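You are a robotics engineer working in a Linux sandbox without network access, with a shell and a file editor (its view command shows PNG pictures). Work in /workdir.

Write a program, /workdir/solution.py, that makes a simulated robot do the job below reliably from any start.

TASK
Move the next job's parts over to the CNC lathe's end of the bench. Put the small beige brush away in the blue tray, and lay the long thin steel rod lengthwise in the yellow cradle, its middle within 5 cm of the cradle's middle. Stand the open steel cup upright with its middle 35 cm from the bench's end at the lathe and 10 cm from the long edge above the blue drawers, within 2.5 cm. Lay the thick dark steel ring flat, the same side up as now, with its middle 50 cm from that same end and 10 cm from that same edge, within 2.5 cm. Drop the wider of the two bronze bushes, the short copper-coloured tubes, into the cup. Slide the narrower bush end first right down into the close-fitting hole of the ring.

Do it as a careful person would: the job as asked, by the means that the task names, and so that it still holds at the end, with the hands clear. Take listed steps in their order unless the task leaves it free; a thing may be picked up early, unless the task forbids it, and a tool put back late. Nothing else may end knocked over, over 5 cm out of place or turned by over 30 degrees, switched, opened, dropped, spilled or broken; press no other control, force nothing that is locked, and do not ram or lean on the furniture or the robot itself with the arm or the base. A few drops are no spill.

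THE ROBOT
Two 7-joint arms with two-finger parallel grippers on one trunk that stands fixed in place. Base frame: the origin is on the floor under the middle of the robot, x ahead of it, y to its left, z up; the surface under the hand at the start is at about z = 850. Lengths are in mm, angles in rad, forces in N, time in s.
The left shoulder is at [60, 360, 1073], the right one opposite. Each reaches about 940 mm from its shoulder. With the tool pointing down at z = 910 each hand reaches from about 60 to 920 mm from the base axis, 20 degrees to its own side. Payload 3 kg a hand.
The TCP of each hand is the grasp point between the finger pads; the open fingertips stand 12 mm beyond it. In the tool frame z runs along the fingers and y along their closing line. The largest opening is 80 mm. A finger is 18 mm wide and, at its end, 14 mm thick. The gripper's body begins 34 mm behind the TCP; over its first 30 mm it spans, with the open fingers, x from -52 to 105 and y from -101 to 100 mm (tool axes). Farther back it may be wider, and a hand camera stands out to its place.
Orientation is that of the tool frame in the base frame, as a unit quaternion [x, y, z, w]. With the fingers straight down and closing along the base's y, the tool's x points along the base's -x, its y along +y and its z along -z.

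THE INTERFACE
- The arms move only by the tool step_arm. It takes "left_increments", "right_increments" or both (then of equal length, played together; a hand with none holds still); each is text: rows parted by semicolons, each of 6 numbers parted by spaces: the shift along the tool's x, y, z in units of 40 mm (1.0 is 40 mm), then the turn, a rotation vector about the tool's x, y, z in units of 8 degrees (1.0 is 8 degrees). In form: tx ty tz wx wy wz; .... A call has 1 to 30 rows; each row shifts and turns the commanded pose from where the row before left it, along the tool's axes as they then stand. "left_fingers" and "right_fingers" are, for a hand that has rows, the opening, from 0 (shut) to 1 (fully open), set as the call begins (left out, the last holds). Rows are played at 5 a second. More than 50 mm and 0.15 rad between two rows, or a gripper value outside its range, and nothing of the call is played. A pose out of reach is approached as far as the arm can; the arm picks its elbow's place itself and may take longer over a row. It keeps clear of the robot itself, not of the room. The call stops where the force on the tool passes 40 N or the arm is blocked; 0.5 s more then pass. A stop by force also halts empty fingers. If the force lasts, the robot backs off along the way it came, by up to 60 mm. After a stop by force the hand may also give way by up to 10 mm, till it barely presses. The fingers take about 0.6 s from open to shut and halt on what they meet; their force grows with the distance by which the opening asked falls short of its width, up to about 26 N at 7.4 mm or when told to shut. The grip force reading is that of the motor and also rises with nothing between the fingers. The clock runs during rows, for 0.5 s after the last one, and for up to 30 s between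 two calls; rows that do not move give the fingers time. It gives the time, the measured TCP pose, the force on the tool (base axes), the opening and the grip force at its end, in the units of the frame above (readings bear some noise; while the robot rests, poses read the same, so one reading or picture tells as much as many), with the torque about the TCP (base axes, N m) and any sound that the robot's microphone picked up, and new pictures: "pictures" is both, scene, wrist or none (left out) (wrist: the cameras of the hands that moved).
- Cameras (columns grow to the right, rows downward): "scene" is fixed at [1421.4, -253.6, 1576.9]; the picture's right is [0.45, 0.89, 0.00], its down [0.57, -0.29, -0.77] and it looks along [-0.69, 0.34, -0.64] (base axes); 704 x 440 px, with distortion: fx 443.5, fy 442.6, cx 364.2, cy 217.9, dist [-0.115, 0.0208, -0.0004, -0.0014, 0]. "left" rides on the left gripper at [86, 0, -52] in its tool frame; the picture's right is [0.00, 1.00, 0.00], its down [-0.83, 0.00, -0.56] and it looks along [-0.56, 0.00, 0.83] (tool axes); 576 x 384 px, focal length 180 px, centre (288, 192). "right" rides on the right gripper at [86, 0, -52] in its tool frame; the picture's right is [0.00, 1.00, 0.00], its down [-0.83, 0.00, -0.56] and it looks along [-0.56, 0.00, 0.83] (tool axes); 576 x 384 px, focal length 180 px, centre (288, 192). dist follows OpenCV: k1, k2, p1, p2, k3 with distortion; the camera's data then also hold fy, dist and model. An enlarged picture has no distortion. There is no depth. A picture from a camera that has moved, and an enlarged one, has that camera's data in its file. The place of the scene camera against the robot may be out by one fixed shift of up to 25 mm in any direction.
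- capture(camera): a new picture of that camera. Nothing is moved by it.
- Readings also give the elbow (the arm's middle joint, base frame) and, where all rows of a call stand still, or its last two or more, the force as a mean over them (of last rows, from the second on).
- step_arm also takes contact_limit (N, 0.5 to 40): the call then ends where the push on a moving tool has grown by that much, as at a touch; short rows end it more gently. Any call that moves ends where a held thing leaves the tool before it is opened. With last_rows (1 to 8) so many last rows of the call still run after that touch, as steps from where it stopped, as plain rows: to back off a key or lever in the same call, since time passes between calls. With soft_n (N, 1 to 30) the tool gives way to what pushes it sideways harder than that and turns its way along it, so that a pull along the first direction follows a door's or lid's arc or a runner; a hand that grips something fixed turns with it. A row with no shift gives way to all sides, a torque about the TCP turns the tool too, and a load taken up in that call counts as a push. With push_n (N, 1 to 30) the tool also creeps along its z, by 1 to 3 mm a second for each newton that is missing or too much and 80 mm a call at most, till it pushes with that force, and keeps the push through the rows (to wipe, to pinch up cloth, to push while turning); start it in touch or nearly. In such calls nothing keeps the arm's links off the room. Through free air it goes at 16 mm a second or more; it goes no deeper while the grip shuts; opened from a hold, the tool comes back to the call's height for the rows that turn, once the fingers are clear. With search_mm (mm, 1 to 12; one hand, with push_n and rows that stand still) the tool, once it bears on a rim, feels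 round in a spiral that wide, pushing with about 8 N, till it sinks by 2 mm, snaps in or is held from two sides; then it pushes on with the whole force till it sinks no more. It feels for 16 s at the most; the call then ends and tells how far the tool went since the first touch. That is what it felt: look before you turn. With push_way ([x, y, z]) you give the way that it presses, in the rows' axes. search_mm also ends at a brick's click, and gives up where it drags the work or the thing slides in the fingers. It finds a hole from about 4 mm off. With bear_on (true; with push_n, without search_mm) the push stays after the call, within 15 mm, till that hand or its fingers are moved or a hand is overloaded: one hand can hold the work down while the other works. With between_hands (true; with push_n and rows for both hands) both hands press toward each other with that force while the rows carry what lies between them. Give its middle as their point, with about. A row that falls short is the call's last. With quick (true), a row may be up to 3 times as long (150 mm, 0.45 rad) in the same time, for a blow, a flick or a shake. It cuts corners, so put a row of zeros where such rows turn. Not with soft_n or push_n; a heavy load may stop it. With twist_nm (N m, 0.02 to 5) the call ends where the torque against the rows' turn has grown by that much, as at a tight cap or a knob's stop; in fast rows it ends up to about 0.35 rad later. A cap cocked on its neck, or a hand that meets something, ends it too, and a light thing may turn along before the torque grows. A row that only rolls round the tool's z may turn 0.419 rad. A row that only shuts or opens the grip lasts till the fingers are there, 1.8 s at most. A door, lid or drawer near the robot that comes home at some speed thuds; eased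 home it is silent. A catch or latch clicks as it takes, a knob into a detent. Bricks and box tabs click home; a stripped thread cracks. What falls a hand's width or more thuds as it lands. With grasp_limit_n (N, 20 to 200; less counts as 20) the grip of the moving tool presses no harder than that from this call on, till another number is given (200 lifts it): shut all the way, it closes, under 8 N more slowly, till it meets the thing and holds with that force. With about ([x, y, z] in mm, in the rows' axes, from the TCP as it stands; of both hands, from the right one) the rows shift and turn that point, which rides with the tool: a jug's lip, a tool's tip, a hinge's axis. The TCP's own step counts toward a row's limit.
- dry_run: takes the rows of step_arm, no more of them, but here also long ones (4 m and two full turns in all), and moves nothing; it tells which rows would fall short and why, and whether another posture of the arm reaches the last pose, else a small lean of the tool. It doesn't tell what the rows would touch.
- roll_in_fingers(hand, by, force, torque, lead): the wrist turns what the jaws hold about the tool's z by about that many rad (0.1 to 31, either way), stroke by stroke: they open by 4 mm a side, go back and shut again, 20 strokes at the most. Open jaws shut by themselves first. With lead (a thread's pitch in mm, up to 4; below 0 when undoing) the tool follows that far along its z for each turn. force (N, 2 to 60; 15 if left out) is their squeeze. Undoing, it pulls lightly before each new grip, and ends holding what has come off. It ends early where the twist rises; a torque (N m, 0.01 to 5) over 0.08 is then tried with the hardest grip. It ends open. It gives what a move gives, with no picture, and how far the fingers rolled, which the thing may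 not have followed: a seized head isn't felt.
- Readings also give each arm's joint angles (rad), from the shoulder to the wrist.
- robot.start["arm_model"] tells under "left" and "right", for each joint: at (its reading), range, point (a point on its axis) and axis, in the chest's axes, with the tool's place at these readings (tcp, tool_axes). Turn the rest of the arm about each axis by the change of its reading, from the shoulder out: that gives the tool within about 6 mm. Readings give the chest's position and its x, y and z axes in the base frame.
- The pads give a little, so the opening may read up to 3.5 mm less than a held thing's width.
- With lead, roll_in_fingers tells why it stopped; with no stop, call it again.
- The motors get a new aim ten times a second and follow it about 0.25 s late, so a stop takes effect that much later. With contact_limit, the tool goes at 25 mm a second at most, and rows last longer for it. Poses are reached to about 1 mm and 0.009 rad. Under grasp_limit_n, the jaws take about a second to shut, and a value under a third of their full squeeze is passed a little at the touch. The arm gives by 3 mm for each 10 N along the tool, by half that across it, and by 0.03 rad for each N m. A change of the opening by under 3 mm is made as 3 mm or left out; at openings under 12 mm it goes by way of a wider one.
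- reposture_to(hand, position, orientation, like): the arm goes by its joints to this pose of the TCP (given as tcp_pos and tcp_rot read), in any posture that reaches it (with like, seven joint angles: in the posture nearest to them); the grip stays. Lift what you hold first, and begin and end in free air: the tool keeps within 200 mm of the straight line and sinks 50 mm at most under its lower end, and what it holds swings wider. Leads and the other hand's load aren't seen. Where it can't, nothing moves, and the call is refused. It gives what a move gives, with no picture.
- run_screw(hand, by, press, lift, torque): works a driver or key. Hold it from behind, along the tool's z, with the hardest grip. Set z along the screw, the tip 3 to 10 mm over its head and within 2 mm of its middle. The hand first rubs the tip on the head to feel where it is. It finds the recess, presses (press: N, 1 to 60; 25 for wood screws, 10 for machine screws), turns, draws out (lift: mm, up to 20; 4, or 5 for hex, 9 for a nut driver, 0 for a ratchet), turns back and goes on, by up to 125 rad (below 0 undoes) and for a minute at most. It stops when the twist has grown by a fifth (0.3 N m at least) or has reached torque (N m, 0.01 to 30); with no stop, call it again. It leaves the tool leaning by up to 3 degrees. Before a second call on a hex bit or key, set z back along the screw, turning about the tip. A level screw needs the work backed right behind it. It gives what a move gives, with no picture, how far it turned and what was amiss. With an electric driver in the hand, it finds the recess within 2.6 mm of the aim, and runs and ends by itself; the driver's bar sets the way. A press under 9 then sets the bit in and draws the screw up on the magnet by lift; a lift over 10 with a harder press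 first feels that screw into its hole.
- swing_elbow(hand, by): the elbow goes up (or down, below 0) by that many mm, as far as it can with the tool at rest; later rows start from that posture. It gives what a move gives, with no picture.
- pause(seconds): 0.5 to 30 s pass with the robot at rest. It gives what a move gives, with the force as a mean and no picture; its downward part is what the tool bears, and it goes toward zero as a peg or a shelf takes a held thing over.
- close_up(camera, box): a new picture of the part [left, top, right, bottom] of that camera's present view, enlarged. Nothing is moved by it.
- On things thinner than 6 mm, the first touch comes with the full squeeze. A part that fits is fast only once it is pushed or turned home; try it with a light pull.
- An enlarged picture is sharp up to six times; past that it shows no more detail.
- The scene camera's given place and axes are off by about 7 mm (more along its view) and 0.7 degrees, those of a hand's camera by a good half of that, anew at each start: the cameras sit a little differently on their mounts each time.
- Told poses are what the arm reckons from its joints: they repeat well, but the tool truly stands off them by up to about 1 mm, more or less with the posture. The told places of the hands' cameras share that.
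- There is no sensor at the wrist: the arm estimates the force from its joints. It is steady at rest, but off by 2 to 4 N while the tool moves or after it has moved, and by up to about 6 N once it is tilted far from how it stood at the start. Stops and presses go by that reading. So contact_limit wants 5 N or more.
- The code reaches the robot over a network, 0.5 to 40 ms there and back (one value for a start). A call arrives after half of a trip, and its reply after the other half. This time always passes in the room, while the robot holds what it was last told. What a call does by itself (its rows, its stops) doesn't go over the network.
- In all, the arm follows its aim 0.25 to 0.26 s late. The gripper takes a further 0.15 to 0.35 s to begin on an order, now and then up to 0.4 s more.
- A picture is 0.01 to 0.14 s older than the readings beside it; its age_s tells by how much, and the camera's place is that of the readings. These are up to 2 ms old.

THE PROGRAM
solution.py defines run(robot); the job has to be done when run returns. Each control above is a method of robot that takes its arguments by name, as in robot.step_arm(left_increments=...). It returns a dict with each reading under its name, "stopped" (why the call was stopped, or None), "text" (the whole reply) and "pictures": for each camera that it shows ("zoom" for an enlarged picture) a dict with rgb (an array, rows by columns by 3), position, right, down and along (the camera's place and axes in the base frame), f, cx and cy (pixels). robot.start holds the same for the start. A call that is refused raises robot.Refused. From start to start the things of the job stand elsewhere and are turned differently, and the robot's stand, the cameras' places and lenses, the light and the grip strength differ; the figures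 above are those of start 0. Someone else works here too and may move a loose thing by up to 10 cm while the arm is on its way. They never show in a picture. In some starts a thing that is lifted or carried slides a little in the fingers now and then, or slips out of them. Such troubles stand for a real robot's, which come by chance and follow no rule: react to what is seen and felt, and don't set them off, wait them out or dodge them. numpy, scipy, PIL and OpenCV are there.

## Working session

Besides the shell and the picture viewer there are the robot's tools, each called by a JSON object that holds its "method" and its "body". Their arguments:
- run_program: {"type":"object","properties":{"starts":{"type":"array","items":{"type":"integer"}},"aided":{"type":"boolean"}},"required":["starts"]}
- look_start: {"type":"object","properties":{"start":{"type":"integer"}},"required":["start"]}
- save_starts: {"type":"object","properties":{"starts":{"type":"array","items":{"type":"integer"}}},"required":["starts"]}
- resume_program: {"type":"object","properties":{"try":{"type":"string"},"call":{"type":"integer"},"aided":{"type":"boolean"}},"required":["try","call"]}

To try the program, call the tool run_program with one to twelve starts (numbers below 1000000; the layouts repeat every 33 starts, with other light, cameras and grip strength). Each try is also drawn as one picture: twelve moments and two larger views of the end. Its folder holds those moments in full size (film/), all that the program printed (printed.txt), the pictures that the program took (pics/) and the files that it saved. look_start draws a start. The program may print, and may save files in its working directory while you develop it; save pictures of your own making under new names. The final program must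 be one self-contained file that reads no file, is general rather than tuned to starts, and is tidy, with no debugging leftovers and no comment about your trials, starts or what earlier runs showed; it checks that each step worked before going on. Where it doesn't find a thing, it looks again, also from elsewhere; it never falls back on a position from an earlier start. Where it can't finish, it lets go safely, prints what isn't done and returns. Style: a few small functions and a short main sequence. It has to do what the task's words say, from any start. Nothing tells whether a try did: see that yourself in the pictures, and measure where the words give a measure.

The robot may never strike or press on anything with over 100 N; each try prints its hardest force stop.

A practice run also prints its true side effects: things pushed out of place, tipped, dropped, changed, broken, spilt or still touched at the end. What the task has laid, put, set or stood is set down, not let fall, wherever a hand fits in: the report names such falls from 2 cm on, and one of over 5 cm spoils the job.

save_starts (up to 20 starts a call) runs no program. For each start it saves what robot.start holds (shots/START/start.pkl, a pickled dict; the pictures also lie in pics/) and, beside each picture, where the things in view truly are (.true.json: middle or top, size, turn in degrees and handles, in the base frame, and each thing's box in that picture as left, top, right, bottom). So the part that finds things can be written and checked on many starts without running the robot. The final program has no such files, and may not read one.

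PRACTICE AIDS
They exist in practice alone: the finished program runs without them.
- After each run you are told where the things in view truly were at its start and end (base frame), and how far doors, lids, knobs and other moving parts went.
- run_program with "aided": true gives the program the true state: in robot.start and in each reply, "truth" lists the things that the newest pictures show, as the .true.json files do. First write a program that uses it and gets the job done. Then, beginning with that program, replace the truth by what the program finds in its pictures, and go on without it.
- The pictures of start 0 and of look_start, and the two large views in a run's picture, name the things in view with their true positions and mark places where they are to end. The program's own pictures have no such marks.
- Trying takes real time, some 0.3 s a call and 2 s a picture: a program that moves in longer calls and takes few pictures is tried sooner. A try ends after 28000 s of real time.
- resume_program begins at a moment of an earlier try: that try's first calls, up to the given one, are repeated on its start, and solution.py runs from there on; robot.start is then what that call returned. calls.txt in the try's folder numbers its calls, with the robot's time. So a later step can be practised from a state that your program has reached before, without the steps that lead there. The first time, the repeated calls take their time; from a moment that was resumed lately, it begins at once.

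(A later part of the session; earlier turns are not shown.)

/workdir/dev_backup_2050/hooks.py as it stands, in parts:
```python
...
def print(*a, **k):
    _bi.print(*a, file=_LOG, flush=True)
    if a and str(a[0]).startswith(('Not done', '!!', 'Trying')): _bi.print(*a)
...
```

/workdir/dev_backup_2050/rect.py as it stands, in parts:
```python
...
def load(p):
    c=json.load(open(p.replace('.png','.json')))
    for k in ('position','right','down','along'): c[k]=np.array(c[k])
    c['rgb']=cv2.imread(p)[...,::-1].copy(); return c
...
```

{"method": "run_program", "body": {"starts": [264,266,267,268,270,276,277,278,90,92]}}

```text
start 264: the program ran to its end; ended at 494 s after 214 calls; force stops 0; side effects: none; picture: runs/053_start264/film.png
truly, at the start (base frame, mm): small hand brush middle [840.0, -150.0, 877.0], turned 0.0 degrees; bush tray top [949.0, 218.0, 854.0], turned 126.0 degrees; long drift middle [796.0, 498.0, 858.0], turned 8.0 degrees; yellow cradle seat top [840.0, -150.0, 877.0], turned -90.0 degrees; steel housing middle [621.0, 160.0, 880.0], turned -159.0 degrees; bench front strip top [695.0, 150.0, 850.0], turned -90.0 degrees; ring gauge middle [750.0, 90.0, 862.0], turned -90.0 degrees; large bronze bush middle [707.0, 175.0, 867.0], turned -16.0 degrees; small bronze bush middle [687.0, 367.0, 867.0], turned -169.0 degrees; ring gauge bore top [750.0, 90.0, 850.0], turned -90.0 degrees; yellow cradle middle [840.0, -150.0, 881.0], turned -90.0 degrees; lathe emergency stop middle [490.0, -545.0, 1205.0], slid to 0.0 (shut 0.0, open 7.0); work light switch middle [660.0, -557.0, 1208.0], turned to 30.0 degrees (shut -30.0, open 30.0); spindle jog button middle [550.0, -562.0, 1078.0], slid to -0.0 (shut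 0.0, open 4.0); turret index button middle [650.0, -562.0, 1078.0], slid to -0.0 (shut 0.0, open 4.0)
truly, at the end (base frame, mm): small hand brush middle [941.0, 230.0, 871.0], turned -17.0 degrees; bush tray top [949.0, 218.0, 854.0], turned 126.0 degrees; long drift middle [842.0, -142.0, 868.0], turned 89.0 degrees; yellow cradle seat top [839.0, -150.0, 877.0], turned -90.0 degrees; steel housing middle [671.0, -196.0, 880.0], turned 174.0 degrees; bench front strip top [695.0, 150.0, 850.0], turned -90.0 degrees; ring gauge middle [671.0, -41.0, 862.0], turned -76.0 degrees; large bronze bush middle [671.0, -199.0, 875.0], turned -4.0 degrees; small bronze bush middle [671.0, -41.0, 867.0], turned 165.0 degrees; ring gauge bore top [671.0, -41.0, 850.0], turned -76.0 degrees; lube button middle [450.0, -562.0, 1078.0], slid to -0.0 (shut 0.0, open 4.0); lathe emergency stop middle [490.0, -545.0, 1205.0], slid to 0.0 (shut 0.0, open 7.0); spindle jog button middle [550.0, -562.0, 1078.0], slid to -0.0 (shut 0.0, open 4.0); main switch middle [490.0, -559.0, 1408.0], turned to 45.0 degrees (shut -45.0, open 45.0); turret index button middle [650.0, -562.0, 1078.0], slid to -0.0 (shut 0.0, open 4.0); work light switch middle [660.0, -557.0, 1208.0], turned to 30.0 degrees (shut -30.0, open 30.0)
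truly, parts that move: lathe emergency stop slides from 0 (shut) to 7 (open) mm: 0 at the start, 0 to 0 on the way, 0 at the end; work light switch turns from -30 (shut) to 30 (open) degrees: 30 at the start, 30 to 30 on the way, 30 at the end; spindle jog button slides from 0 (shut) to 4 (open) mm: -0 at the start, -0 to -0 on the way, -0 at the end; turret index button slides from 0 (shut) to 4 (open) mm: -0 at the start, -0 to -0 on the way, -0 at the end; chuck button slides from 0 (shut) to 4 (open) mm: -0 at the start, -0 to -0 on the way, -0 at the end; lube button slides from 0 (shut) to 4 (open) mm: -0 at the start, -0 to -0 on the way, -0 at the end; speed dial turns from -50 (shut) to 50 (open) degrees: 0 at the start, 0 to 0 on the way, 0 at the end; main switch turns from -45 (shut) to 45 (open) degrees: 45 at the start, 45 to 45 on the way, 45 at the end
Trying again, as the cup was lost on the way.

start 266: the program ran to its end; ended at 472 s after 201 calls; force stops 0; side effects: none; picture: runs/053_start266/film.png
truly, at the start (base frame, mm): small hand brush middle [790.0, -200.0, 877.0], turned 0.0 degrees; bush tray top [944.0, 248.0, 854.0], turned 63.0 degrees; long drift middle [611.0, 341.0, 858.0], turned -176.0 degrees; yellow cradle seat top [790.0, -200.0, 877.0], turned -90.0 degrees; steel housing middle [566.0, -122.0, 880.0], turned -139.0 degrees; bench front strip top [645.0, 100.0, 850.0], turned -90.0 degrees; ring gauge middle [700.0, 40.0, 862.0], turned -90.0 degrees; large bronze bush middle [655.0, 133.0, 867.0], turned 90.0 degrees; small bronze bush middle [598.0, 291.0, 867.0], turned -95.0 degrees; ring gauge bore top [700.0, 40.0, 850.0], turned -90.0 degrees; lathe emergency stop middle [440.0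, -595.0, 1205.0], slid to 0.0 (shut 0.0, open 7.0); work light switch middle [610.0, -607.0, 1208.0], turned to 30.0 degrees (shut -30.0, open 30.0); spindle jog button middle [500.0, -612.0, 1078.0], slid to -0.0 (shut 0.0, open 4.0); turret index button middle [600.0, -612.0, 1078.0], slid to -0.0 (shut 0.0, open 4.0); lube button middle [400.0, -612.0, 1078.0], slid to -0.0 (shut 0.0, open 4.0); yellow cradle middle [790.0, -200.0, 881.0], turned -90.0 degrees
truly, at the end (base frame, mm): small hand brush middle [944.0, 239.0, 871.0], turned 159.0 degrees; bush tray top [944.0, 248.0, 854.0], turned 63.0 degrees; long drift middle [790.0, -193.0, 868.0], turned 90.0 degrees; yellow cradle seat top [790.0, -200.0, 877.0], turned -90.0 degrees; steel housing middle [620.0, -247.0, 880.0], turned -154.0 degrees; bench front strip top [645.0, 100.0, 850.0], turned -90.0 degrees; ring gauge middle [614.0, -99.0, 862.0], turned -89.0 degrees; large bronze bush middle [621.0, -249.0, 875.0], turned 59.0 degrees; small bronze bush middle [614.0, -99.0, 867.0], turned -156.0 degrees; ring gauge bore top [614.0, -99.0, 850.0], turned -89.0 degrees; lube button middle [400.0, -612.0, 1078.0], slid to -0.0 (shut 0.0, open 4.0); lathe emergency stop middle [440.0, -595.0, 1205.0], slid to 0.0 (shut 0.0, open 7.0); spindle jog button middle [500.0, -612.0, 1078.0], slid to -0.0 (shut 0.0, open 4.0); turret index button middle [600.0, -612.0, 1078.0], slid to -0.0 (shut 0.0, open 4.0); work light switch middle [610.0, -607.0, 1208.0], turned to 30.0 degrees (shut -30.0, open 30.0); chuck button middle [700.0, -612.0, 1078.0], slid to -0.0 (shut 0.0, open 4.0)
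truly, parts that move: lathe emergency stop slides from 0 (shut) to 7 (open) mm: 0 at the start, 0 to 0 on the way, 0 at the end; work light switch turns from -30 (shut) to 30 (open) degrees: 30 at the start, 30 to 30 on the way, 30 at the end; spindle jog button slides from 0 (shut) to 4 (open) mm: -0 at the start, -0 to -0 on the way, -0 at the end; turret index button slides from 0 (shut) to 4 (open) mm: -0 at the start, -0 to -0 on the way, -0 at the end; lube button slides from 0 (shut) to 4 (open) mm: -0 at the start, -0 to -0 on the way, -0 at the end; chuck button slides from 0 (shut) to 4 (open) mm: -0 at the start, -0 to -0 on the way, -0 at the end; cycle stop button slides from 0 (shut) to 4 (open) mm: -0 at the start, -0 to -0 on the way, -0 at the end; kitchen scale tare button slides from 0 (shut) to 2 (open) mm: -0 at the start, -0 to -0 on the way, -0 at the end

start 267: the program ran to its end; ended at 556 s after 248 calls; force stops 0; side effects: none; picture: runs/053_start267/film.png
truly, at the start (base frame, mm): small hand brush middle [840.0, -200.0, 877.0], turned 0.0 degrees; bush tray top [972.0, 321.0, 854.0], turned 52.0 degrees; long drift middle [785.0, 338.0, 858.0], turned -102.0 degrees; yellow cradle seat top [840.0, -200.0, 877.0], turned -90.0 degrees; steel housing middle [639.0, -35.0, 880.0], turned -170.0 degrees; bench front strip top [695.0, 100.0, 850.0], turned -90.0 degrees; ring gauge middle [738.0, 27.0, 862.0], turned 6.0 degrees; large bronze bush middle [680.0, 313.0, 867.0], turned -42.0 degrees; small bronze bush middle [615.0, 220.0, 867.0], turned -90.0 degrees; ring gauge bore top [738.0, 27.0, 850.0], turned 6.0 degrees; lathe emergency stop middle [490.0, -595.0, 1205.0], slid to 0.0 (shut 0.0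, open 7.0); spindle jog button middle [550.0, -612.0, 1078.0], slid to -0.0 (shut 0.0, open 4.0); yellow cradle middle [840.0, -200.0, 881.0], turned -90.0 degrees; lube button middle [450.0, -612.0, 1078.0], slid to -0.0 (shut 0.0, open 4.0); work light switch middle [660.0, -607.0, 1208.0], turned to 30.0 degrees (shut -30.0, open 30.0); turret index button middle [650.0, -612.0, 1078.0], slid to -0.0 (shut 0.0, open 4.0)
truly, at the end (base frame, mm): small hand brush middle [958.0, 300.0, 871.0], turned 5.0 degrees; bush tray top [972.0, 321.0, 854.0], turned 53.0 degrees; long drift middle [841.0, -192.0, 868.0], turned 90.0 degrees; yellow cradle seat top [839.0, -200.0, 877.0], turned -90.0 degrees; steel housing middle [670.0, -248.0, 880.0], turned 175.0 degrees; bench front strip top [695.0, 100.0, 850.0], turned -90.0 degrees; ring gauge middle [671.0, -93.0, 862.0], turned 20.0 degrees; large bronze bush middle [670.0, -249.0, 875.0], turned -87.0 degrees; small bronze bush middle [671.0, -94.0, 867.0], turned -88.0 degrees; ring gauge bore top [671.0, -93.0, 850.0], turned 20.0 degrees; lube button middle [450.0, -612.0, 1078.0], slid to -0.0 (shut 0.0, open 4.0); lathe emergency stop middle [490.0, -595.0, 1205.0], slid to 0.0 (shut 0.0, open 7.0); spindle jog button middle [550.0, -612.0, 1078.0], slid to -0.0 (shut 0.0, open 4.0); turret index button middle [650.0, -612.0, 1078.0], slid to -0.0 (shut 0.0, open 4.0); work light switch middle [660.0, -607.0, 1208.0], turned to 30.0 degrees (shut -30.0, open 30.0)
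truly, parts that move: lathe emergency stop slides from 0 (shut) to 7 (open) mm: 0 at the start, 0 to 0 on the way, 0 at the end; spindle jog button slides from 0 (shut) to 4 (open) mm: -0 at the start, -0 to -0 on the way, -0 at the end; lube button slides from 0 (shut) to 4 (open) mm: -0 at the start, -0 to -0 on the way, -0 at the end; work light switch turns from -30 (shut) to 30 (open) degrees: 30 at the start, 30 to 30 on the way, 30 at the end; turret index button slides from 0 (shut) to 4 (open) mm: -0 at the start, -0 to -0 on the way, -0 at the end; chuck button slides from 0 (shut) to 4 (open) mm: -0 at the start, -0 to -0 on the way, -0 at the end; right bench drawer slides from 0 (shut) to 400 (open) mm: 0 at the start, 0 to 0 on the way, 0 at the end; left bench drawer slides from 0 (shut) to 400 (open) mm: 0 at the start, 0 to 0 on the way, 0 at the end

start 268: the program ran to its end; ended at 557 s after 242 calls; force stops 0; side effects: none; picture: runs/053_start268/film.png
truly, at the start (base frame, mm): small hand brush middle [790.0, -200.0, 877.0], turned 0.0 degrees; bush tray top [811.0, 349.0, 854.0], turned -94.0 degrees; long drift middle [604.0, 326.0, 858.0], turned -31.0 degrees; yellow cradle seat top [790.0, -200.0, 877.0], turned -90.0 degrees; steel housing middle [637.0, -136.0, 880.0], turned 126.0 degrees; bench front strip top [645.0, 100.0, 850.0], turned -90.0 degrees; ring gauge middle [765.0, 52.0, 862.0], turned -100.0 degrees; large bronze bush middle [617.0, 69.0, 867.0], turned -134.0 degrees; small bronze bush middle [573.0, 137.0, 867.0], turned 46.0 degrees; ring gauge bore top [765.0, 52.0, 850.0], turned -100.0 degrees; work light switch middle [610.0, -607.0, 1208.0], turned to 30.0 degrees (shut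 -30.0, open 30.0); speed dial middle [750.0, -607.0, 1208.0], turned to 0.0 degrees (shut -50.0, open 50.0); yellow cradle middle [790.0, -200.0, 881.0], turned -90.0 degrees; chuck button middle [700.0, -612.0, 1078.0], slid to -0.0 (shut 0.0, open 4.0); turret index button middle [600.0, -612.0, 1078.0], slid to -0.0 (shut 0.0, open 4.0); lathe emergency stop middle [440.0, -595.0, 1205.0], slid to 0.0 (shut 0.0, open 7.0)
truly, at the end (base frame, mm): small hand brush middle [812.0, 349.0, 871.0], turned 122.0 degrees; bush tray top [811.0, 349.0, 854.0], turned -94.0 degrees; long drift middle [790.0, -207.0, 868.0], turned -90.0 degrees; yellow cradle seat top [790.0, -200.0, 877.0], turned -90.0 degrees; steel housing middle [621.0, -250.0, 880.0], turned 125.0 degrees; bench front strip top [645.0, 100.0, 850.0], turned -90.0 degrees; ring gauge middle [619.0, -95.0, 862.0], turned -114.0 degrees; large bronze bush middle [623.0, -252.0, 875.0], turned 161.0 degrees; small bronze bush middle [619.0, -95.0, 867.0], turned 45.0 degrees; ring gauge bore top [619.0, -95.0, 850.0], turned -114.0 degrees; lube button middle [400.0, -612.0, 1078.0], slid to -0.0 (shut 0.0, open 4.0); lathe emergency stop middle [440.0, -595.0, 1205.0], slid to 0.0 (shut 0.0, open 7.0); spindle jog button middle [500.0, -612.0, 1078.0], slid to -0.0 (shut 0.0, open 4.0); turret index button middle [600.0, -612.0, 1078.0], slid to -0.0 (shut 0.0, open 4.0); work light switch middle [610.0, -607.0, 1208.0], turned to 30.0 degrees (shut -30.0, open 30.0); main switch middle [440.0, -609.0, 1408.0], turned to 45.0 degrees (shut -45.0, open 45.0)
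truly, parts that move: work light switch turns from -30 (shut) to 30 (open) degrees: 30 at the start, 30 to 30 on the way, 30 at the end; speed dial turns from -50 (shut) to 50 (open) degrees: 0 at the start, 0 to 0 on the way, 0 at the end; chuck button slides from 0 (shut) to 4 (open) mm: -0 at the start, -0 to -0 on the way, -0 at the end; turret index button slides from 0 (shut) to 4 (open) mm: -0 at the start, -0 to -0 on the way, -0 at the end; lathe emergency stop slides from 0 (shut) to 7 (open) mm: 0 at the start, 0 to 0 on the way, 0 at the end; spindle jog button slides from 0 (shut) to 4 (open) mm: -0 at the start, -0 to -0 on the way, -0 at the end; right bench drawer slides from 0 (shut) to 400 (open) mm: 0 at the start, 0 to 0 on the way, 0 at the end; lube button slides from 0 (shut) to 4 (open) mm: -0 at the start, -0 to -0 on the way, -0 at the end

start 270: the program ran to its end; ended at 586 s after 270 calls; force stops 0; side effects: none; picture: runs/053_start270/film.png
truly, at the start (base frame, mm): small hand brush middle [790.0, -150.0, 877.0], turned 0.0 degrees; bush tray top [882.0, 315.0, 854.0], turned -152.0 degrees; long drift middle [673.0, 438.0, 858.0], turned -123.0 degrees; yellow cradle seat top [790.0, -150.0, 877.0], turned -90.0 degrees; steel housing middle [565.0, 25.0, 880.0], turned 133.0 degrees; bench front strip top [645.0, 150.0, 850.0], turned -90.0 degrees; ring gauge middle [681.0, 88.0, 862.0], turned -102.0 degrees; large bronze bush middle [713.0, 216.0, 867.0], turned 95.0 degrees; small bronze bush middle [544.0, 276.0, 867.0], turned 91.0 degrees; ring gauge bore top [681.0, 88.0, 850.0], turned -102.0 degrees; yellow cradle middle [790.0, -150.0, 881.0], turned -90.0 degrees; work light switch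 middle [610.0, -557.0, 1208.0], turned to 30.0 degrees (shut -30.0, open 30.0); turret index button middle [600.0, -562.0, 1078.0], slid to -0.0 (shut 0.0, open 4.0); speed dial middle [750.0, -557.0, 1208.0], turned to 0.0 degrees (shut -50.0, open 50.0); chuck button middle [700.0, -562.0, 1078.0], slid to -0.0 (shut 0.0, open 4.0); spindle jog button middle [500.0, -562.0, 1078.0], slid to -0.0 (shut 0.0, open 4.0)
truly, at the end (base frame, mm): small hand brush middle [879.0, 304.0, 871.0], turned 4.0 degrees; bush tray top [882.0, 315.0, 854.0], turned -152.0 degrees; long drift middle [790.0, -139.0, 868.0], turned 90.0 degrees; yellow cradle seat top [790.0, -150.0, 877.0], turned -90.0 degrees; steel housing middle [620.0, -196.0, 880.0], turned 103.0 degrees; bench front strip top [645.0, 150.0, 850.0], turned -90.0 degrees; ring gauge middle [620.0, -41.0, 862.0], turned -129.0 degrees; large bronze bush middle [620.0, -196.0, 875.0], turned 63.0 degrees; small bronze bush middle [620.0, -41.0, 867.0], turned 93.0 degrees; ring gauge bore top [620.0, -41.0, 850.0], turned -129.0 degrees; lube button middle [400.0, -562.0, 1078.0], slid to -0.0 (shut 0.0, open 4.0); lathe emergency stop middle [440.0, -545.0, 1205.0], slid to 0.0 (shut 0.0, open 7.0); spindle jog button middle [500.0, -562.0, 1078.0], slid to -0.0 (shut 0.0, open 4.0); turret index button middle [600.0, -562.0, 1078.0], slid to -0.0 (shut 0.0, open 4.0); work light switch middle [610.0, -557.0, 1208.0], turned to 30.0 degrees (shut -30.0, open 30.0); chuck button middle [700.0, -562.0, 1078.0], slid to -0.0 (shut 0.0, open 4.0)
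truly, parts that move: work light switch turns from -30 (shut) to 30 (open) degrees: 30 at the start, 30 to 30 on the way, 30 at the end; turret index button slides from 0 (shut) to 4 (open) mm: -0 at the start, -0 to -0 on the way, -0 at the end; speed dial turns from -50 (shut) to 50 (open) degrees: 0 at the start, 0 to 0 on the way, 0 at the end; chuck button slides from 0 (shut) to 4 (open) mm: -0 at the start, -0 to -0 on the way, -0 at the end; spindle jog button slides from 0 (shut) to 4 (open) mm: -0 at the start, -0 to -0 on the way, -0 at the end; cycle stop button slides from 0 (shut) to 4 (open) mm: -0 at the start, -0 to -0 on the way, -0 at the end; left bench drawer slides from 0 (shut) to 400 (open) mm: 0 at the start, 0 to 0 on the way, 0 at the end; kitchen scale tare button slides from 0 (shut) to 2 (open) mm: -0 at the start, -0 to -0 on the way, -0 at the end
Trying again, as the rod was lost on the way.
Trying again, as the rod was not set down.
Trying again, as the rod was not set down.
Trying again, as the rod was lost on the way.
Trying again, as the ring was lost on the way.

start 276: the program ran to its end; ended at 576 s after 267 calls; force stops 0; side effects: none; picture: runs/053_start276/film.png
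truly, at the start (base frame, mm): small hand brush middle [790.0, -200.0, 877.0], turned 0.0 degrees; bush tray top [852.0, 121.0, 854.0], turned 101.0 degrees; long drift middle [761.0, 392.0, 858.0], turned 40.0 degrees; yellow cradle seat top [790.0, -200.0, 877.0], turned -90.0 degrees; steel housing middle [609.0, -104.0, 880.0], turned -171.0 degrees; bench front strip top [645.0, 100.0, 850.0], turned -90.0 degrees; ring gauge middle [700.0, 40.0, 862.0], turned -90.0 degrees; large bronze bush middle [601.0, 345.0, 867.0], turned 38.0 degrees; small bronze bush middle [550.0, 151.0, 867.0], turned 72.0 degrees; ring gauge bore top [700.0, 40.0, 850.0], turned -90.0 degrees; yellow cradle middle [790.0, -200.0, 881.0], turned -90.0 degrees; lathe emergency stop middle [440.0, -595.0, 1205.0], slid to 0.0 (shut 0.0, open 7.0)
truly, at the end (base frame, mm): small hand brush middle [848.0, 138.0, 871.0], turned 137.0 degrees; bush tray top [852.0, 121.0, 854.0], turned 101.0 degrees; long drift middle [791.0, -191.0, 868.0], turned 90.0 degrees; yellow cradle seat top [790.0, -200.0, 877.0], turned -90.0 degrees; steel housing middle [622.0, -249.0, 880.0], turned 174.0 degrees; bench front strip top [645.0, 100.0, 850.0], turned -90.0 degrees; ring gauge middle [618.0, -95.0, 862.0], turned -104.0 degrees; large bronze bush middle [622.0, -250.0, 875.0], turned 6.0 degrees; small bronze bush middle [618.0, -95.0, 867.0], turned 76.0 degrees; ring gauge bore top [618.0, -95.0, 850.0], turned -104.0 degrees; lube button middle [400.0, -612.0, 1078.0], slid to -0.0 (shut 0.0, open 4.0); lathe emergency stop middle [440.0, -595.0, 1205.0], slid to 0.0 (shut 0.0, open 7.0); spindle jog button middle [500.0, -612.0, 1078.0], slid to -0.0 (shut 0.0, open 4.0); turret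 index button middle [600.0, -612.0, 1078.0], slid to -0.0 (shut 0.0, open 4.0); work light switch middle [610.0, -607.0, 1208.0], turned to 30.0 degrees (shut -30.0, open 30.0); chuck button middle [700.0, -612.0, 1078.0], slid to -0.0 (shut 0.0, open 4.0)
truly, parts that move: lathe emergency stop slides from 0 (shut) to 7 (open) mm: 0 at the start, 0 to 0 on the way, 0 at the end; work light switch turns from -30 (shut) to 30 (open) degrees: 30 at the start, 30 to 30 on the way, 30 at the end; turret index button slides from 0 (shut) to 4 (open) mm: -0 at the start, -0 to -0 on the way, -0 at the end; chuck button slides from 0 (shut) to 4 (open) mm: -0 at the start, -0 to -0 on the way, -0 at the end; spindle jog button slides from 0 (shut) to 4 (open) mm: -0 at the start, -0 to -0 on the way, -0 at the end; cycle stop button slides from 0 (shut) to 4 (open) mm: -0 at the start, -0 to -0 on the way, -0 at the end; lube button slides from 0 (shut) to 4 (open) mm: -0 at the start, -0 to -0 on the way, -0 at the end; left bench drawer slides from 0 (shut) to 400 (open) mm: 0 at the start, 0 to 0 on the way, 0 at the end
Trying again, as the brush was lost on the way.
Trying again, as the ring was lost on the way.
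Trying again, as the wide bush was lost on the way.
Trying again, as the narrow bush was lost on the way.

start 277: the program ran to its end; ended at 491 s after 209 calls; force stops 0; side effects: none; picture: runs/053_start277/film.png
truly, at the start (base frame, mm): small hand brush middle [790.0, -250.0, 877.0], turned 0.0 degrees; bush tray top [899.0, 81.0, 854.0], turned 9.0 degrees; long drift middle [634.0, 449.0, 858.0], turned 70.0 degrees; yellow cradle seat top [790.0, -250.0, 877.0], turned -90.0 degrees; steel housing middle [572.0, 27.0, 880.0], turned 6.0 degrees; bench front strip top [645.0, 50.0, 850.0], turned -90.0 degrees; ring gauge middle [562.0, -92.0, 862.0], turned 17.0 degrees; large bronze bush middle [679.0, -2.0, 867.0], turned 134.0 degrees; small bronze bush middle [543.0, 97.0, 867.0], turned 89.0 degrees; ring gauge bore top [562.0, -92.0, 850.0], turned 17.0 degrees; work light switch middle [610.0, -657.0, 1208.0], turned to 30.0 degrees (shut -30.0, open 30.0); yellow cradle middle [790.0, -250.0, 881.0], turned -90.0 degrees; speed dial middle [750.0, -657.0, 1208.0], turned to 0.0 degrees (shut -50.0, open 50.0); turret index button middle [600.0, -662.0, 1078.0], slid to -0.0 (shut 0.0, open 4.0); lathe emergency stop middle [440.0, -645.0, 1205.0], slid to 0.0 (shut 0.0, open 7.0); chuck button middle [700.0, -662.0, 1078.0], slid to -0.0 (shut 0.0, open 4.0)
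truly, at the end (base frame, mm): small hand brush middle [884.0, 71.0, 871.0], turned 166.0 degrees; bush tray top [899.0, 81.0, 854.0], turned 9.0 degrees; long drift middle [791.0, -243.0, 868.0], turned 90.0 degrees; yellow cradle seat top [790.0, -250.0, 877.0], turned -90.0 degrees; steel housing middle [620.0, -298.0, 880.0], turned -54.0 degrees; bench front strip top [645.0, 50.0, 850.0], turned -90.0 degrees; ring gauge middle [616.0, -145.0, 862.0], turned 19.0 degrees; large bronze bush middle [622.0, -299.0, 875.0], turned 73.0 degrees; small bronze bush middle [616.0, -145.0, 867.0], turned 90.0 degrees; ring gauge bore top [616.0, -145.0, 850.0], turned 19.0 degrees; lathe emergency stop middle [440.0, -645.0, 1205.0], slid to 0.0 (shut 0.0, open 7.0); lube button middle [400.0, -662.0, 1078.0], slid to -0.0 (shut 0.0, open 4.0); spindle jog button middle [500.0, -662.0, 1078.0], slid to -0.0 (shut 0.0, open 4.0); turret index button middle [600.0, -662.0, 1078.0], slid to -0.0 (shut 0.0, open 4.0); work light switch middle [610.0, -657.0, 1208.0], turned to 30.0 degrees (shut -30.0, open 30.0)
truly, parts that move: work light switch turns from -30 (shut) to 30 (open) degrees: 30 at the start, 30 to 30 on the way, 30 at the end; speed dial turns from -50 (shut) to 50 (open) degrees: 0 at the start, 0 to 0 on the way, 0 at the end; turret index button slides from 0 (shut) to 4 (open) mm: -0 at the start, -0 to -0 on the way, -0 at the end; lathe emergency stop slides from 0 (shut) to 7 (open) mm: 0 at the start, 0 to 0 on the way, 0 at the end; chuck button slides from 0 (shut) to 4 (open) mm: -0 at the start, -0 to -0 on the way, -0 at the end; right bench drawer slides from 0 (shut) to 400 (open) mm: 0 at the start, 0 to 0 on the way, 0 at the end; spindle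 jog button slides from 0 (shut) to 4 (open) mm: -0 at the start, -0 to -0 on the way, -0 at the end; lube button slides from 0 (shut) to 4 (open) mm: -0 at the start, -0 to -0 on the way, -0 at the end

start 278: the program ran to its end; ended at 519 s after 228 calls; force stops 0; side effects: none; picture: runs/053_start278/film.png
truly, at the start (base frame, mm): small hand brush middle [790.0, -250.0, 877.0], turned 0.0 degrees; bush tray top [902.0, 271.0, 854.0], turned 54.0 degrees; long drift middle [579.0, 362.0, 858.0], turned 124.0 degrees; yellow cradle seat top [790.0, -250.0, 877.0], turned -90.0 degrees; steel housing middle [703.0, 153.0, 880.0], turned 176.0 degrees; bench front strip top [645.0, 50.0, 850.0], turned -90.0 degrees; ring gauge middle [624.0, -182.0, 862.0], turned -164.0 degrees; large bronze bush middle [688.0, -29.0, 867.0], turned 157.0 degrees; small bronze bush middle [567.0, 70.0, 867.0], turned -62.0 degrees; ring gauge bore top [624.0, -182.0, 850.0], turned -164.0 degrees; yellow cradle middle [790.0, -250.0, 881.0], turned -90.0 degrees
truly, at the end (base frame, mm): small hand brush middle [904.0, 270.0, 871.0], turned -31.0 degrees; bush tray top [902.0, 271.0, 854.0], turned 54.0 degrees; long drift middle [789.0, -244.0, 868.0], turned 90.0 degrees; yellow cradle seat top [790.0, -250.0, 877.0], turned -90.0 degrees; steel housing middle [620.0, -304.0, 880.0], turned 71.0 degrees; bench front strip top [645.0, 50.0, 850.0], turned -90.0 degrees; ring gauge middle [615.0, -151.0, 862.0], turned 166.0 degrees; large bronze bush middle [618.0, -304.0, 875.0], turned 144.0 degrees; small bronze bush middle [615.0, -151.0, 867.0], turned -54.0 degrees; ring gauge bore top [615.0, -151.0, 850.0], turned 166.0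 degrees; spindle jog button middle [500.0, -662.0, 1078.0], slid to -0.0 (shut 0.0, open 4.0); turret index button middle [600.0, -662.0, 1078.0], slid to -0.0 (shut 0.0, open 4.0)
truly, parts that move: right bench drawer slides from 0 (shut) to 400 (open) mm: 0 at the start, 0 to 0 on the way, 0 at the end; chuck button slides from 0 (shut) to 4 (open) mm: -0 at the start, -0 to -0 on the way, -0 at the end; cycle stop button slides from 0 (shut) to 4 (open) mm: -0 at the start, -0 to -0 on the way, -0 at the end; cycle start button slides from 0 (shut) to 4 (open) mm: -0 at the start, -0 to -0 on the way, -0 at the end; kitchen scale tare button slides from 0 (shut) to 2 (open) mm: -0 at the start, -0 to -0 on the way, -0 at the end; left bench drawer slides from 0 (shut) to 400 (open) mm: 0 at the start, 0 to 0 on the way, 0 at the end; spindle jog button slides from 0 (shut) to 4 (open) mm: -0 at the start, -0 to -0 on the way, -0 at the end; turret index button slides from 0 (shut) to 4 (open) mm: -0 at the start, -0 to -0 on the way, -0 at the end
Trying again, as the brush was lost on the way.
Trying again, as the wide bush was lost on the way.

start 90: the program ran to its end; ended at 522 s after 235 calls; force stops 0; side effects: none; picture: runs/053_start90/film.png
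truly, at the start (base frame, mm): small hand brush middle [790.0, -200.0, 877.0], turned 0.0 degrees; bush tray top [924.0, 337.0, 854.0], turned 169.0 degrees; long drift middle [693.0, 470.0, 858.0], turned -174.0 degrees; yellow cradle seat top [790.0, -200.0, 877.0], turned -90.0 degrees; steel housing middle [589.0, -87.0, 880.0], turned -127.0 degrees; bench front strip top [645.0, 100.0, 850.0], turned -90.0 degrees; ring gauge middle [742.0, 77.0, 862.0], turned 20.0 degrees; large bronze bush middle [646.0, 238.0, 867.0], turned 144.0 degrees; small bronze bush middle [583.0, 247.0, 867.0], turned 21.0 degrees; ring gauge bore top [742.0, 77.0, 850.0], turned 20.0 degrees; yellow cradle middle [790.0, -200.0, 881.0], turned -90.0 degrees
truly, at the end (base frame, mm): small hand brush middle [930.0, 343.0, 871.0], turned 0.0 degrees; bush tray top [924.0, 337.0, 854.0], turned 169.0 degrees; long drift middle [791.0, -191.0, 868.0], turned 90.0 degrees; yellow cradle seat top [790.0, -200.0, 877.0], turned -90.0 degrees; steel housing middle [619.0, -248.0, 880.0], turned -142.0 degrees; bench front strip top [645.0, 100.0, 850.0], turned -90.0 degrees; ring gauge middle [615.0, -101.0, 862.0], turned 8.0 degrees; large bronze bush middle [619.0, -248.0, 875.0], turned 129.0 degrees; small bronze bush middle [615.0, -101.0, 867.0], turned -25.0 degrees; ring gauge bore top [615.0, -101.0, 850.0], turned 8.0 degrees; lube button middle [400.0, -612.0, 1078.0], slid to -0.0 (shut 0.0, open 4.0); lathe emergency stop middle [440.0, -595.0, 1205.0], slid to 0.0 (shut 0.0, open 7.0); spindle jog button middle [500.0, -612.0, 1078.0], slid to -0.0 (shut 0.0, open 4.0); turret index button middle [600.0, -612.0, 1078.0], slid to -0.0 (shut 0.0, open 4.0); work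 light switch middle [610.0, -607.0, 1208.0], turned to 30.0 degrees (shut -30.0, open 30.0); chuck button middle [700.0, -612.0, 1078.0], slid to -0.0 (shut 0.0, open 4.0)
truly, parts that move: turret index button slides from 0 (shut) to 4 (open) mm: -0 at the start, -0 to -0 on the way, -0 at the end; chuck button slides from 0 (shut) to 4 (open) mm: -0 at the start, -0 to -0 on the way, -0 at the end; work light switch turns from -30 (shut) to 30 (open) degrees: 30 at the start, 30 to 30 on the way, 30 at the end; spindle jog button slides from 0 (shut) to 4 (open) mm: -0 at the start, -0 to -0 on the way, -0 at the end; right bench drawer slides from 0 (shut) to 400 (open) mm: 0 at the start, 0 to 0 on the way, 0 at the end; lube button slides from 0 (shut) to 4 (open) mm: -0 at the start, -0 to -0 on the way, -0 at the end; lathe emergency stop slides from 0 (shut) to 7 (open) mm: 0 at the start, 0 to 0 on the way, 0 at the end; left bench drawer slides from 0 (shut) to 400 (open) mm: 0 at the start, 0 to 0 on the way, 0 at the end
Trying again, as the brush was lost on the way.
Trying again, as the ring was lost on the way.

start 92: the program ran to its end; ended at 484 s after 212 calls; force stops 0; side effects: none; picture: runs/053_start92/film.png
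truly, at the start (base frame, mm): small hand brush middle [790.0, -150.0, 877.0], turned 0.0 degrees; bush tray top [938.0, 263.0, 854.0], turned -29.0 degrees; long drift middle [685.0, 399.0, 858.0], turned 4.0 degrees; yellow cradle seat top [790.0, -150.0, 877.0], turned -90.0 degrees; steel housing middle [673.0, 72.0, 880.0], turned -174.0 degrees; bench front strip top [645.0, 150.0, 850.0], turned -90.0 degrees; ring gauge middle [570.0, 217.0, 862.0], turned 143.0 degrees; large bronze bush middle [774.0, 213.0, 867.0], turned -149.0 degrees; small bronze bush middle [660.0, 335.0, 867.0], turned -68.0 degrees; ring gauge bore top [570.0, 217.0, 850.0], turned 143.0 degrees; yellow cradle middle [790.0, -150.0, 881.0], turned -90.0 degrees; right bench drawer middle [697.0, -167.0, 734.0], slid to 0.0 (shut 0.0, open 400.0)
truly, at the end (base frame, mm): small hand brush middle [937.0, 253.0, 871.0], turned -41.0 degrees; bush tray top [938.0, 263.0, 854.0], turned -29.0 degrees; long drift middle [791.0, -159.0, 868.0], turned -90.0 degrees; yellow cradle seat top [790.0, -150.0, 877.0], turned -90.0 degrees; steel housing middle [619.0, -201.0, 880.0], turned 119.0 degrees; bench front strip top [645.0, 150.0, 850.0], turned -90.0 degrees; ring gauge middle [623.0, -46.0, 862.0], turned 139.0 degrees; large bronze bush middle [619.0, -201.0, 875.0], turned 130.0 degrees; small bronze bush middle [623.0, -46.0, 867.0], turned -84.0 degrees; ring gauge bore top [623.0, -46.0, 850.0], turned 139.0 degrees; lube button middle [400.0, -562.0, 1078.0], slid to -0.0 (shut 0.0, open 4.0); lathe emergency stop middle [440.0, -545.0, 1205.0], slid to 0.0 (shut 0.0, open 7.0); spindle jog button middle [500.0, -562.0, 1078.0], slid to -0.0 (shut 0.0, open 4.0);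 turret index button middle [600.0, -562.0, 1078.0], slid to -0.0 (shut 0.0, open 4.0); work light switch middle [610.0, -557.0, 1208.0], turned to 30.0 degrees (shut -30.0, open 30.0); chuck button middle [700.0, -562.0, 1078.0], slid to -0.0 (shut 0.0, open 4.0)
truly, parts that move: right bench drawer slides from 0 (shut) to 400 (open) mm: 0 at the start, 0 to 0 on the way, 0 at the end; turret index button slides from 0 (shut) to 4 (open) mm: -0 at the start, -0 to -0 on the way, -0 at the end; chuck button slides from 0 (shut) to 4 (open) mm: -0 at the start, -0 to -0 on the way, -0 at the end; work light switch turns from -30 (shut) to 30 (open) degrees: 30 at the start, 30 to 30 on the way, 30 at the end; spindle jog button slides from 0 (shut) to 4 (open) mm: -0 at the start, -0 to -0 on the way, -0 at the end; cycle stop button slides from 0 (shut) to 4 (open) mm: -0 at the start, -0 to -0 on the way, -0 at the end; lube button slides from 0 (shut) to 4 (open) mm: -0 at the start, -0 to -0 on the way, -0 at the end; lathe emergency stop slides from 0 (shut) to 7 (open) mm: 0 at the start, 0 to 0 on the way, 0 at the end
Trying again, as the cup was lost on the way.
Trying again, as the wide bush was lost on the way.
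```

View /workdir/runs/053_start270/film.png

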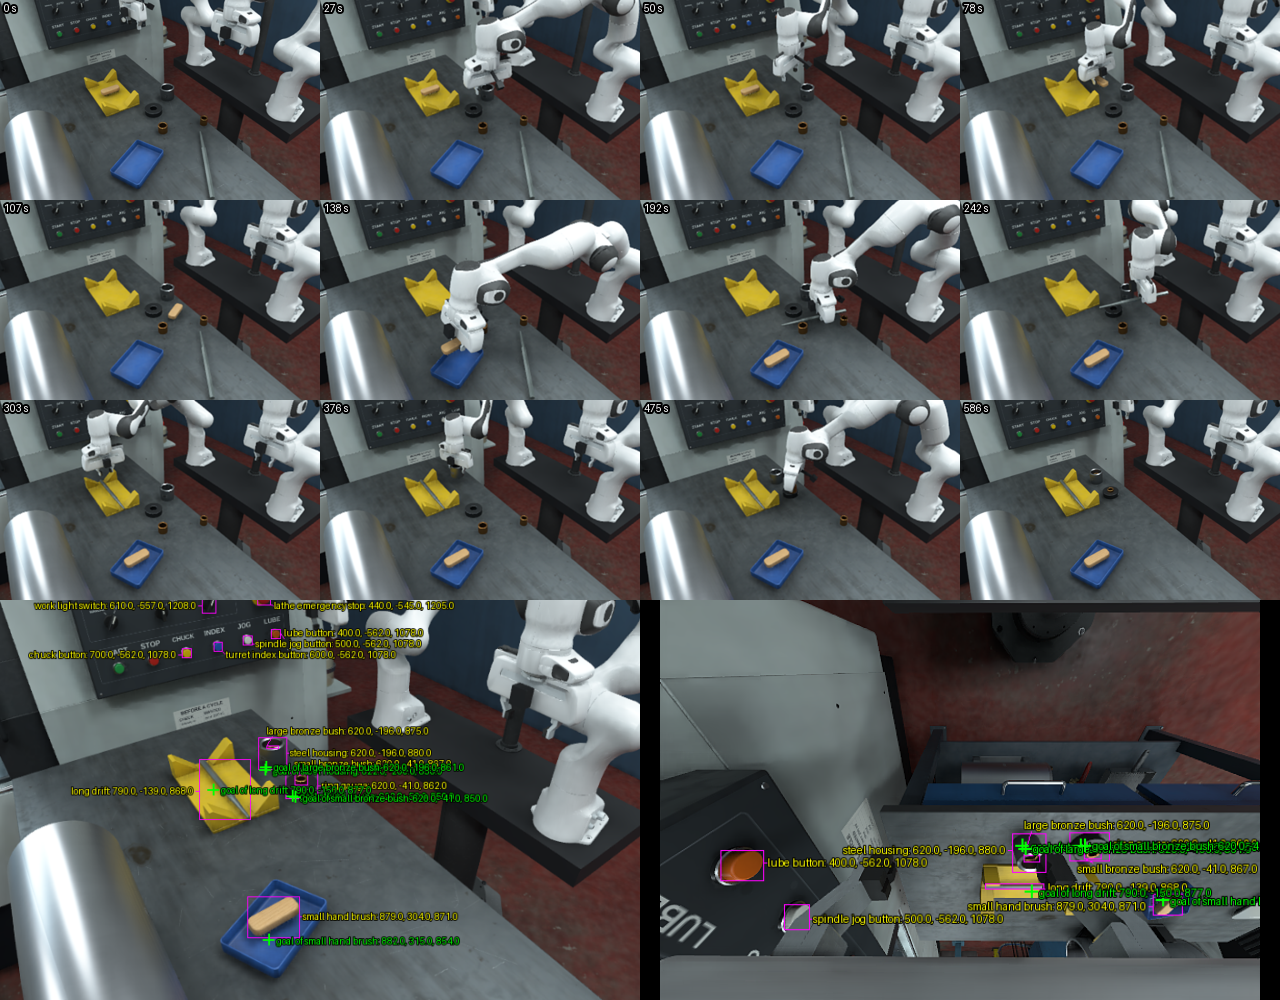

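```bash
cd /workdir; python3 - <<'EOF'
import glob,json
for f in sorted(glob.glob('runs/053_start270/pics/*.json'))[14:48]:
    d=json.load(open(f)); print(f.split('/')[-1], d.get('position'))
EOF
```

```text
049_right.json [523.5, 109.6, 943.7]
058_right.json [524.0, 111.7, 1029.2]
064_left.json [517.9, 106.7, 1011.7]
067_left.json [515.1, 106.3, 952.2]
078_left.json [770.6, 296.7, 981.6]
085_left.json [770.1, 297.6, 1008.0]
089_left.json [733.6, 534.3, 1031.1]
091_left.json [733.4, 531.7, 959.9]
097_left.json [733.1, 533.0, 1014.3]
101_left.json [517.4, 210.9, 980.3]
109_left.json [518.6, 208.8, 1031.7]
114_right.json [517.6, 209.3, 1031.8]
116_right.json [518.3, 211.2, 960.8]
124_right.json [513.9, 212.5, 1032.4]
127_right.json [519.9, 212.6, 1032.4]
129_right.json [520.7, 212.6, 962.7]
135_right.json [517.2, 214.0, 1017.9]
140_right.json [790.0, -258.7, 990.0]
147_right.json [789.1, -257.2, 1032.4]
149_right.json [789.6, -257.8, 1032.4]
151_right.json [789.4, -257.0, 972.1]
157_right.json [790.1, -256.6, 1016.9]
159_right.json [789.4, -255.6, 991.7]
165_right.json [789.6, -257.1, 1031.7]
168_right.json [789.4, -256.5, 1033.9]
170_right.json [789.7, -257.7, 971.0]
178_right.json [790.4, -258.5, 1032.7]
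180_right.json [787.6, -258.1, 1032.3]
182_right.json [786.9, -258.2, 971.3]
187_right.json [787.4, -256.3, 1016.6]
190_right.json [789.5, -257.5, 991.8]
197_right.json [789.5, -256.9, 1029.1]
201_right.json [501.3, -31.7, 1032.0]
203_right.json [504.5, -35.7, 987.4]
```

```bash
cd /workdir; python3 - <<'EOF'
import glob
from PIL import Image, ImageDraw
S=[264,266,267,268,270,276,277,278,90,92]
out=Image.new('RGB',(512*4,320*3))
for i,s in enumerate(S):
    im=Image.open(sorted(glob.glob(f'runs/053_start{s}/film/*'))[-1]).convert('RGB').resize((512,320))
    ImageDraw.Draw(im).text((5,5),str(s),fill='yellow'); out.paste(im,((i%4)*512,(i//4)*320))
out.save('dev/m1.png')
EOF
cmp solution.py runs/053_start92/solution.py && cmp solution.py dev/final_candidate4.py && echo "same as tested"; wc -l solution.py; grep -n "open(\|truth\|pickle\|imwrite\|print(" solution.py; cat runs/053_start*/printed.txt | sort | uniq -c; grep -L . runs/053_start*/printed.txt
```

```text
same as tested
1334 solution.py
229:    def footprint(self):
377:    room = clearance(apply(sites, thing.footprint()), others, sites[:, 2, 3].min(initial=np.inf))
385:    inside = apply(sites, np.r_[thing.footprint(), [[thing.balance, 0, 0]]])[..., 0] - cell.corner[0, 3]
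419:def into_the_open(cell, thing):
422:    swept = np.concatenate([thing.footprint() + part * shifts[:, None] for part in np.linspace(0.2, 1, 5)], axis=1)
424:    floor = cell.level(thing, thing.pose @ pose(*thing.footprint().T)).max()
462:        return best_move(cell, into_the_open(cell, thing))[1]
486:    cost = (1 + (climb(apply(sites, thing.footprint()), cell.others(thing)) / (thing.lift / 2)) ** 3
1050:    points = np.r_[apply(np.linalg.inv(grasp), thing.footprint()), hand_points(thing.width, thing.width)]
1171:    costs = apart(sites, brush.pose) / 100 + squeeze(clearance(apply(laid, brush.footprint()), others, BENCH), 8, 45)
1225:        print(f"Trying again, as {trouble}.")
1268:        local = local[(np.abs(apply(local, brush.footprint())[..., :2]) < [82, 57]).all((1, 2))]
1332:        print("Not done:", trouble)
      3 Trying again, as the brush was lost on the way.
      2 Trying again, as the cup was lost on the way.
      1 Trying again, as the narrow bush was lost on the way.
      3 Trying again, as the ring was lost on the way.
      2 Trying again, as the rod was lost on the way.
      2 Trying again, as the rod was not set down.
      3 Trying again, as the wide bush was lost on the way.
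runs/053_start266/printed.txt
runs/053_start267/printed.txt
runs/053_start268/printed.txt
runs/053_start277/printed.txt
```

View /workdir/dev/m1.png

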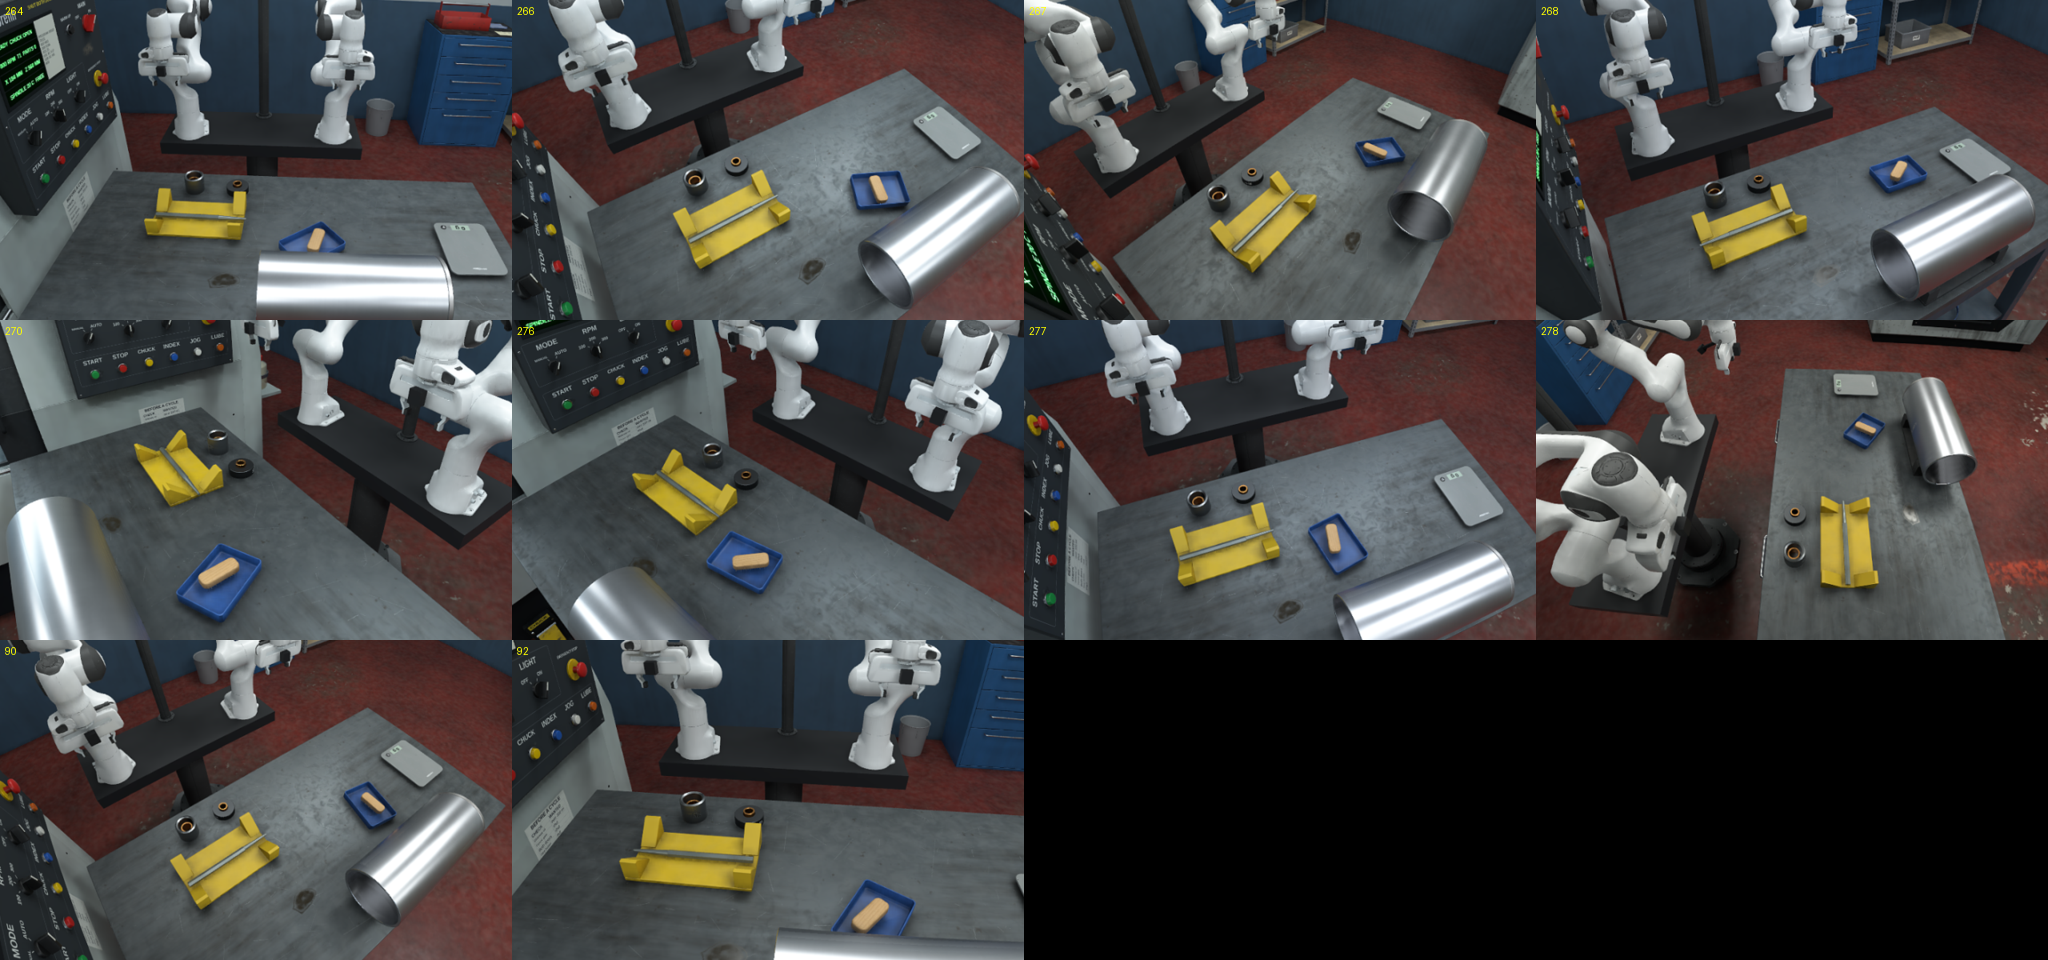

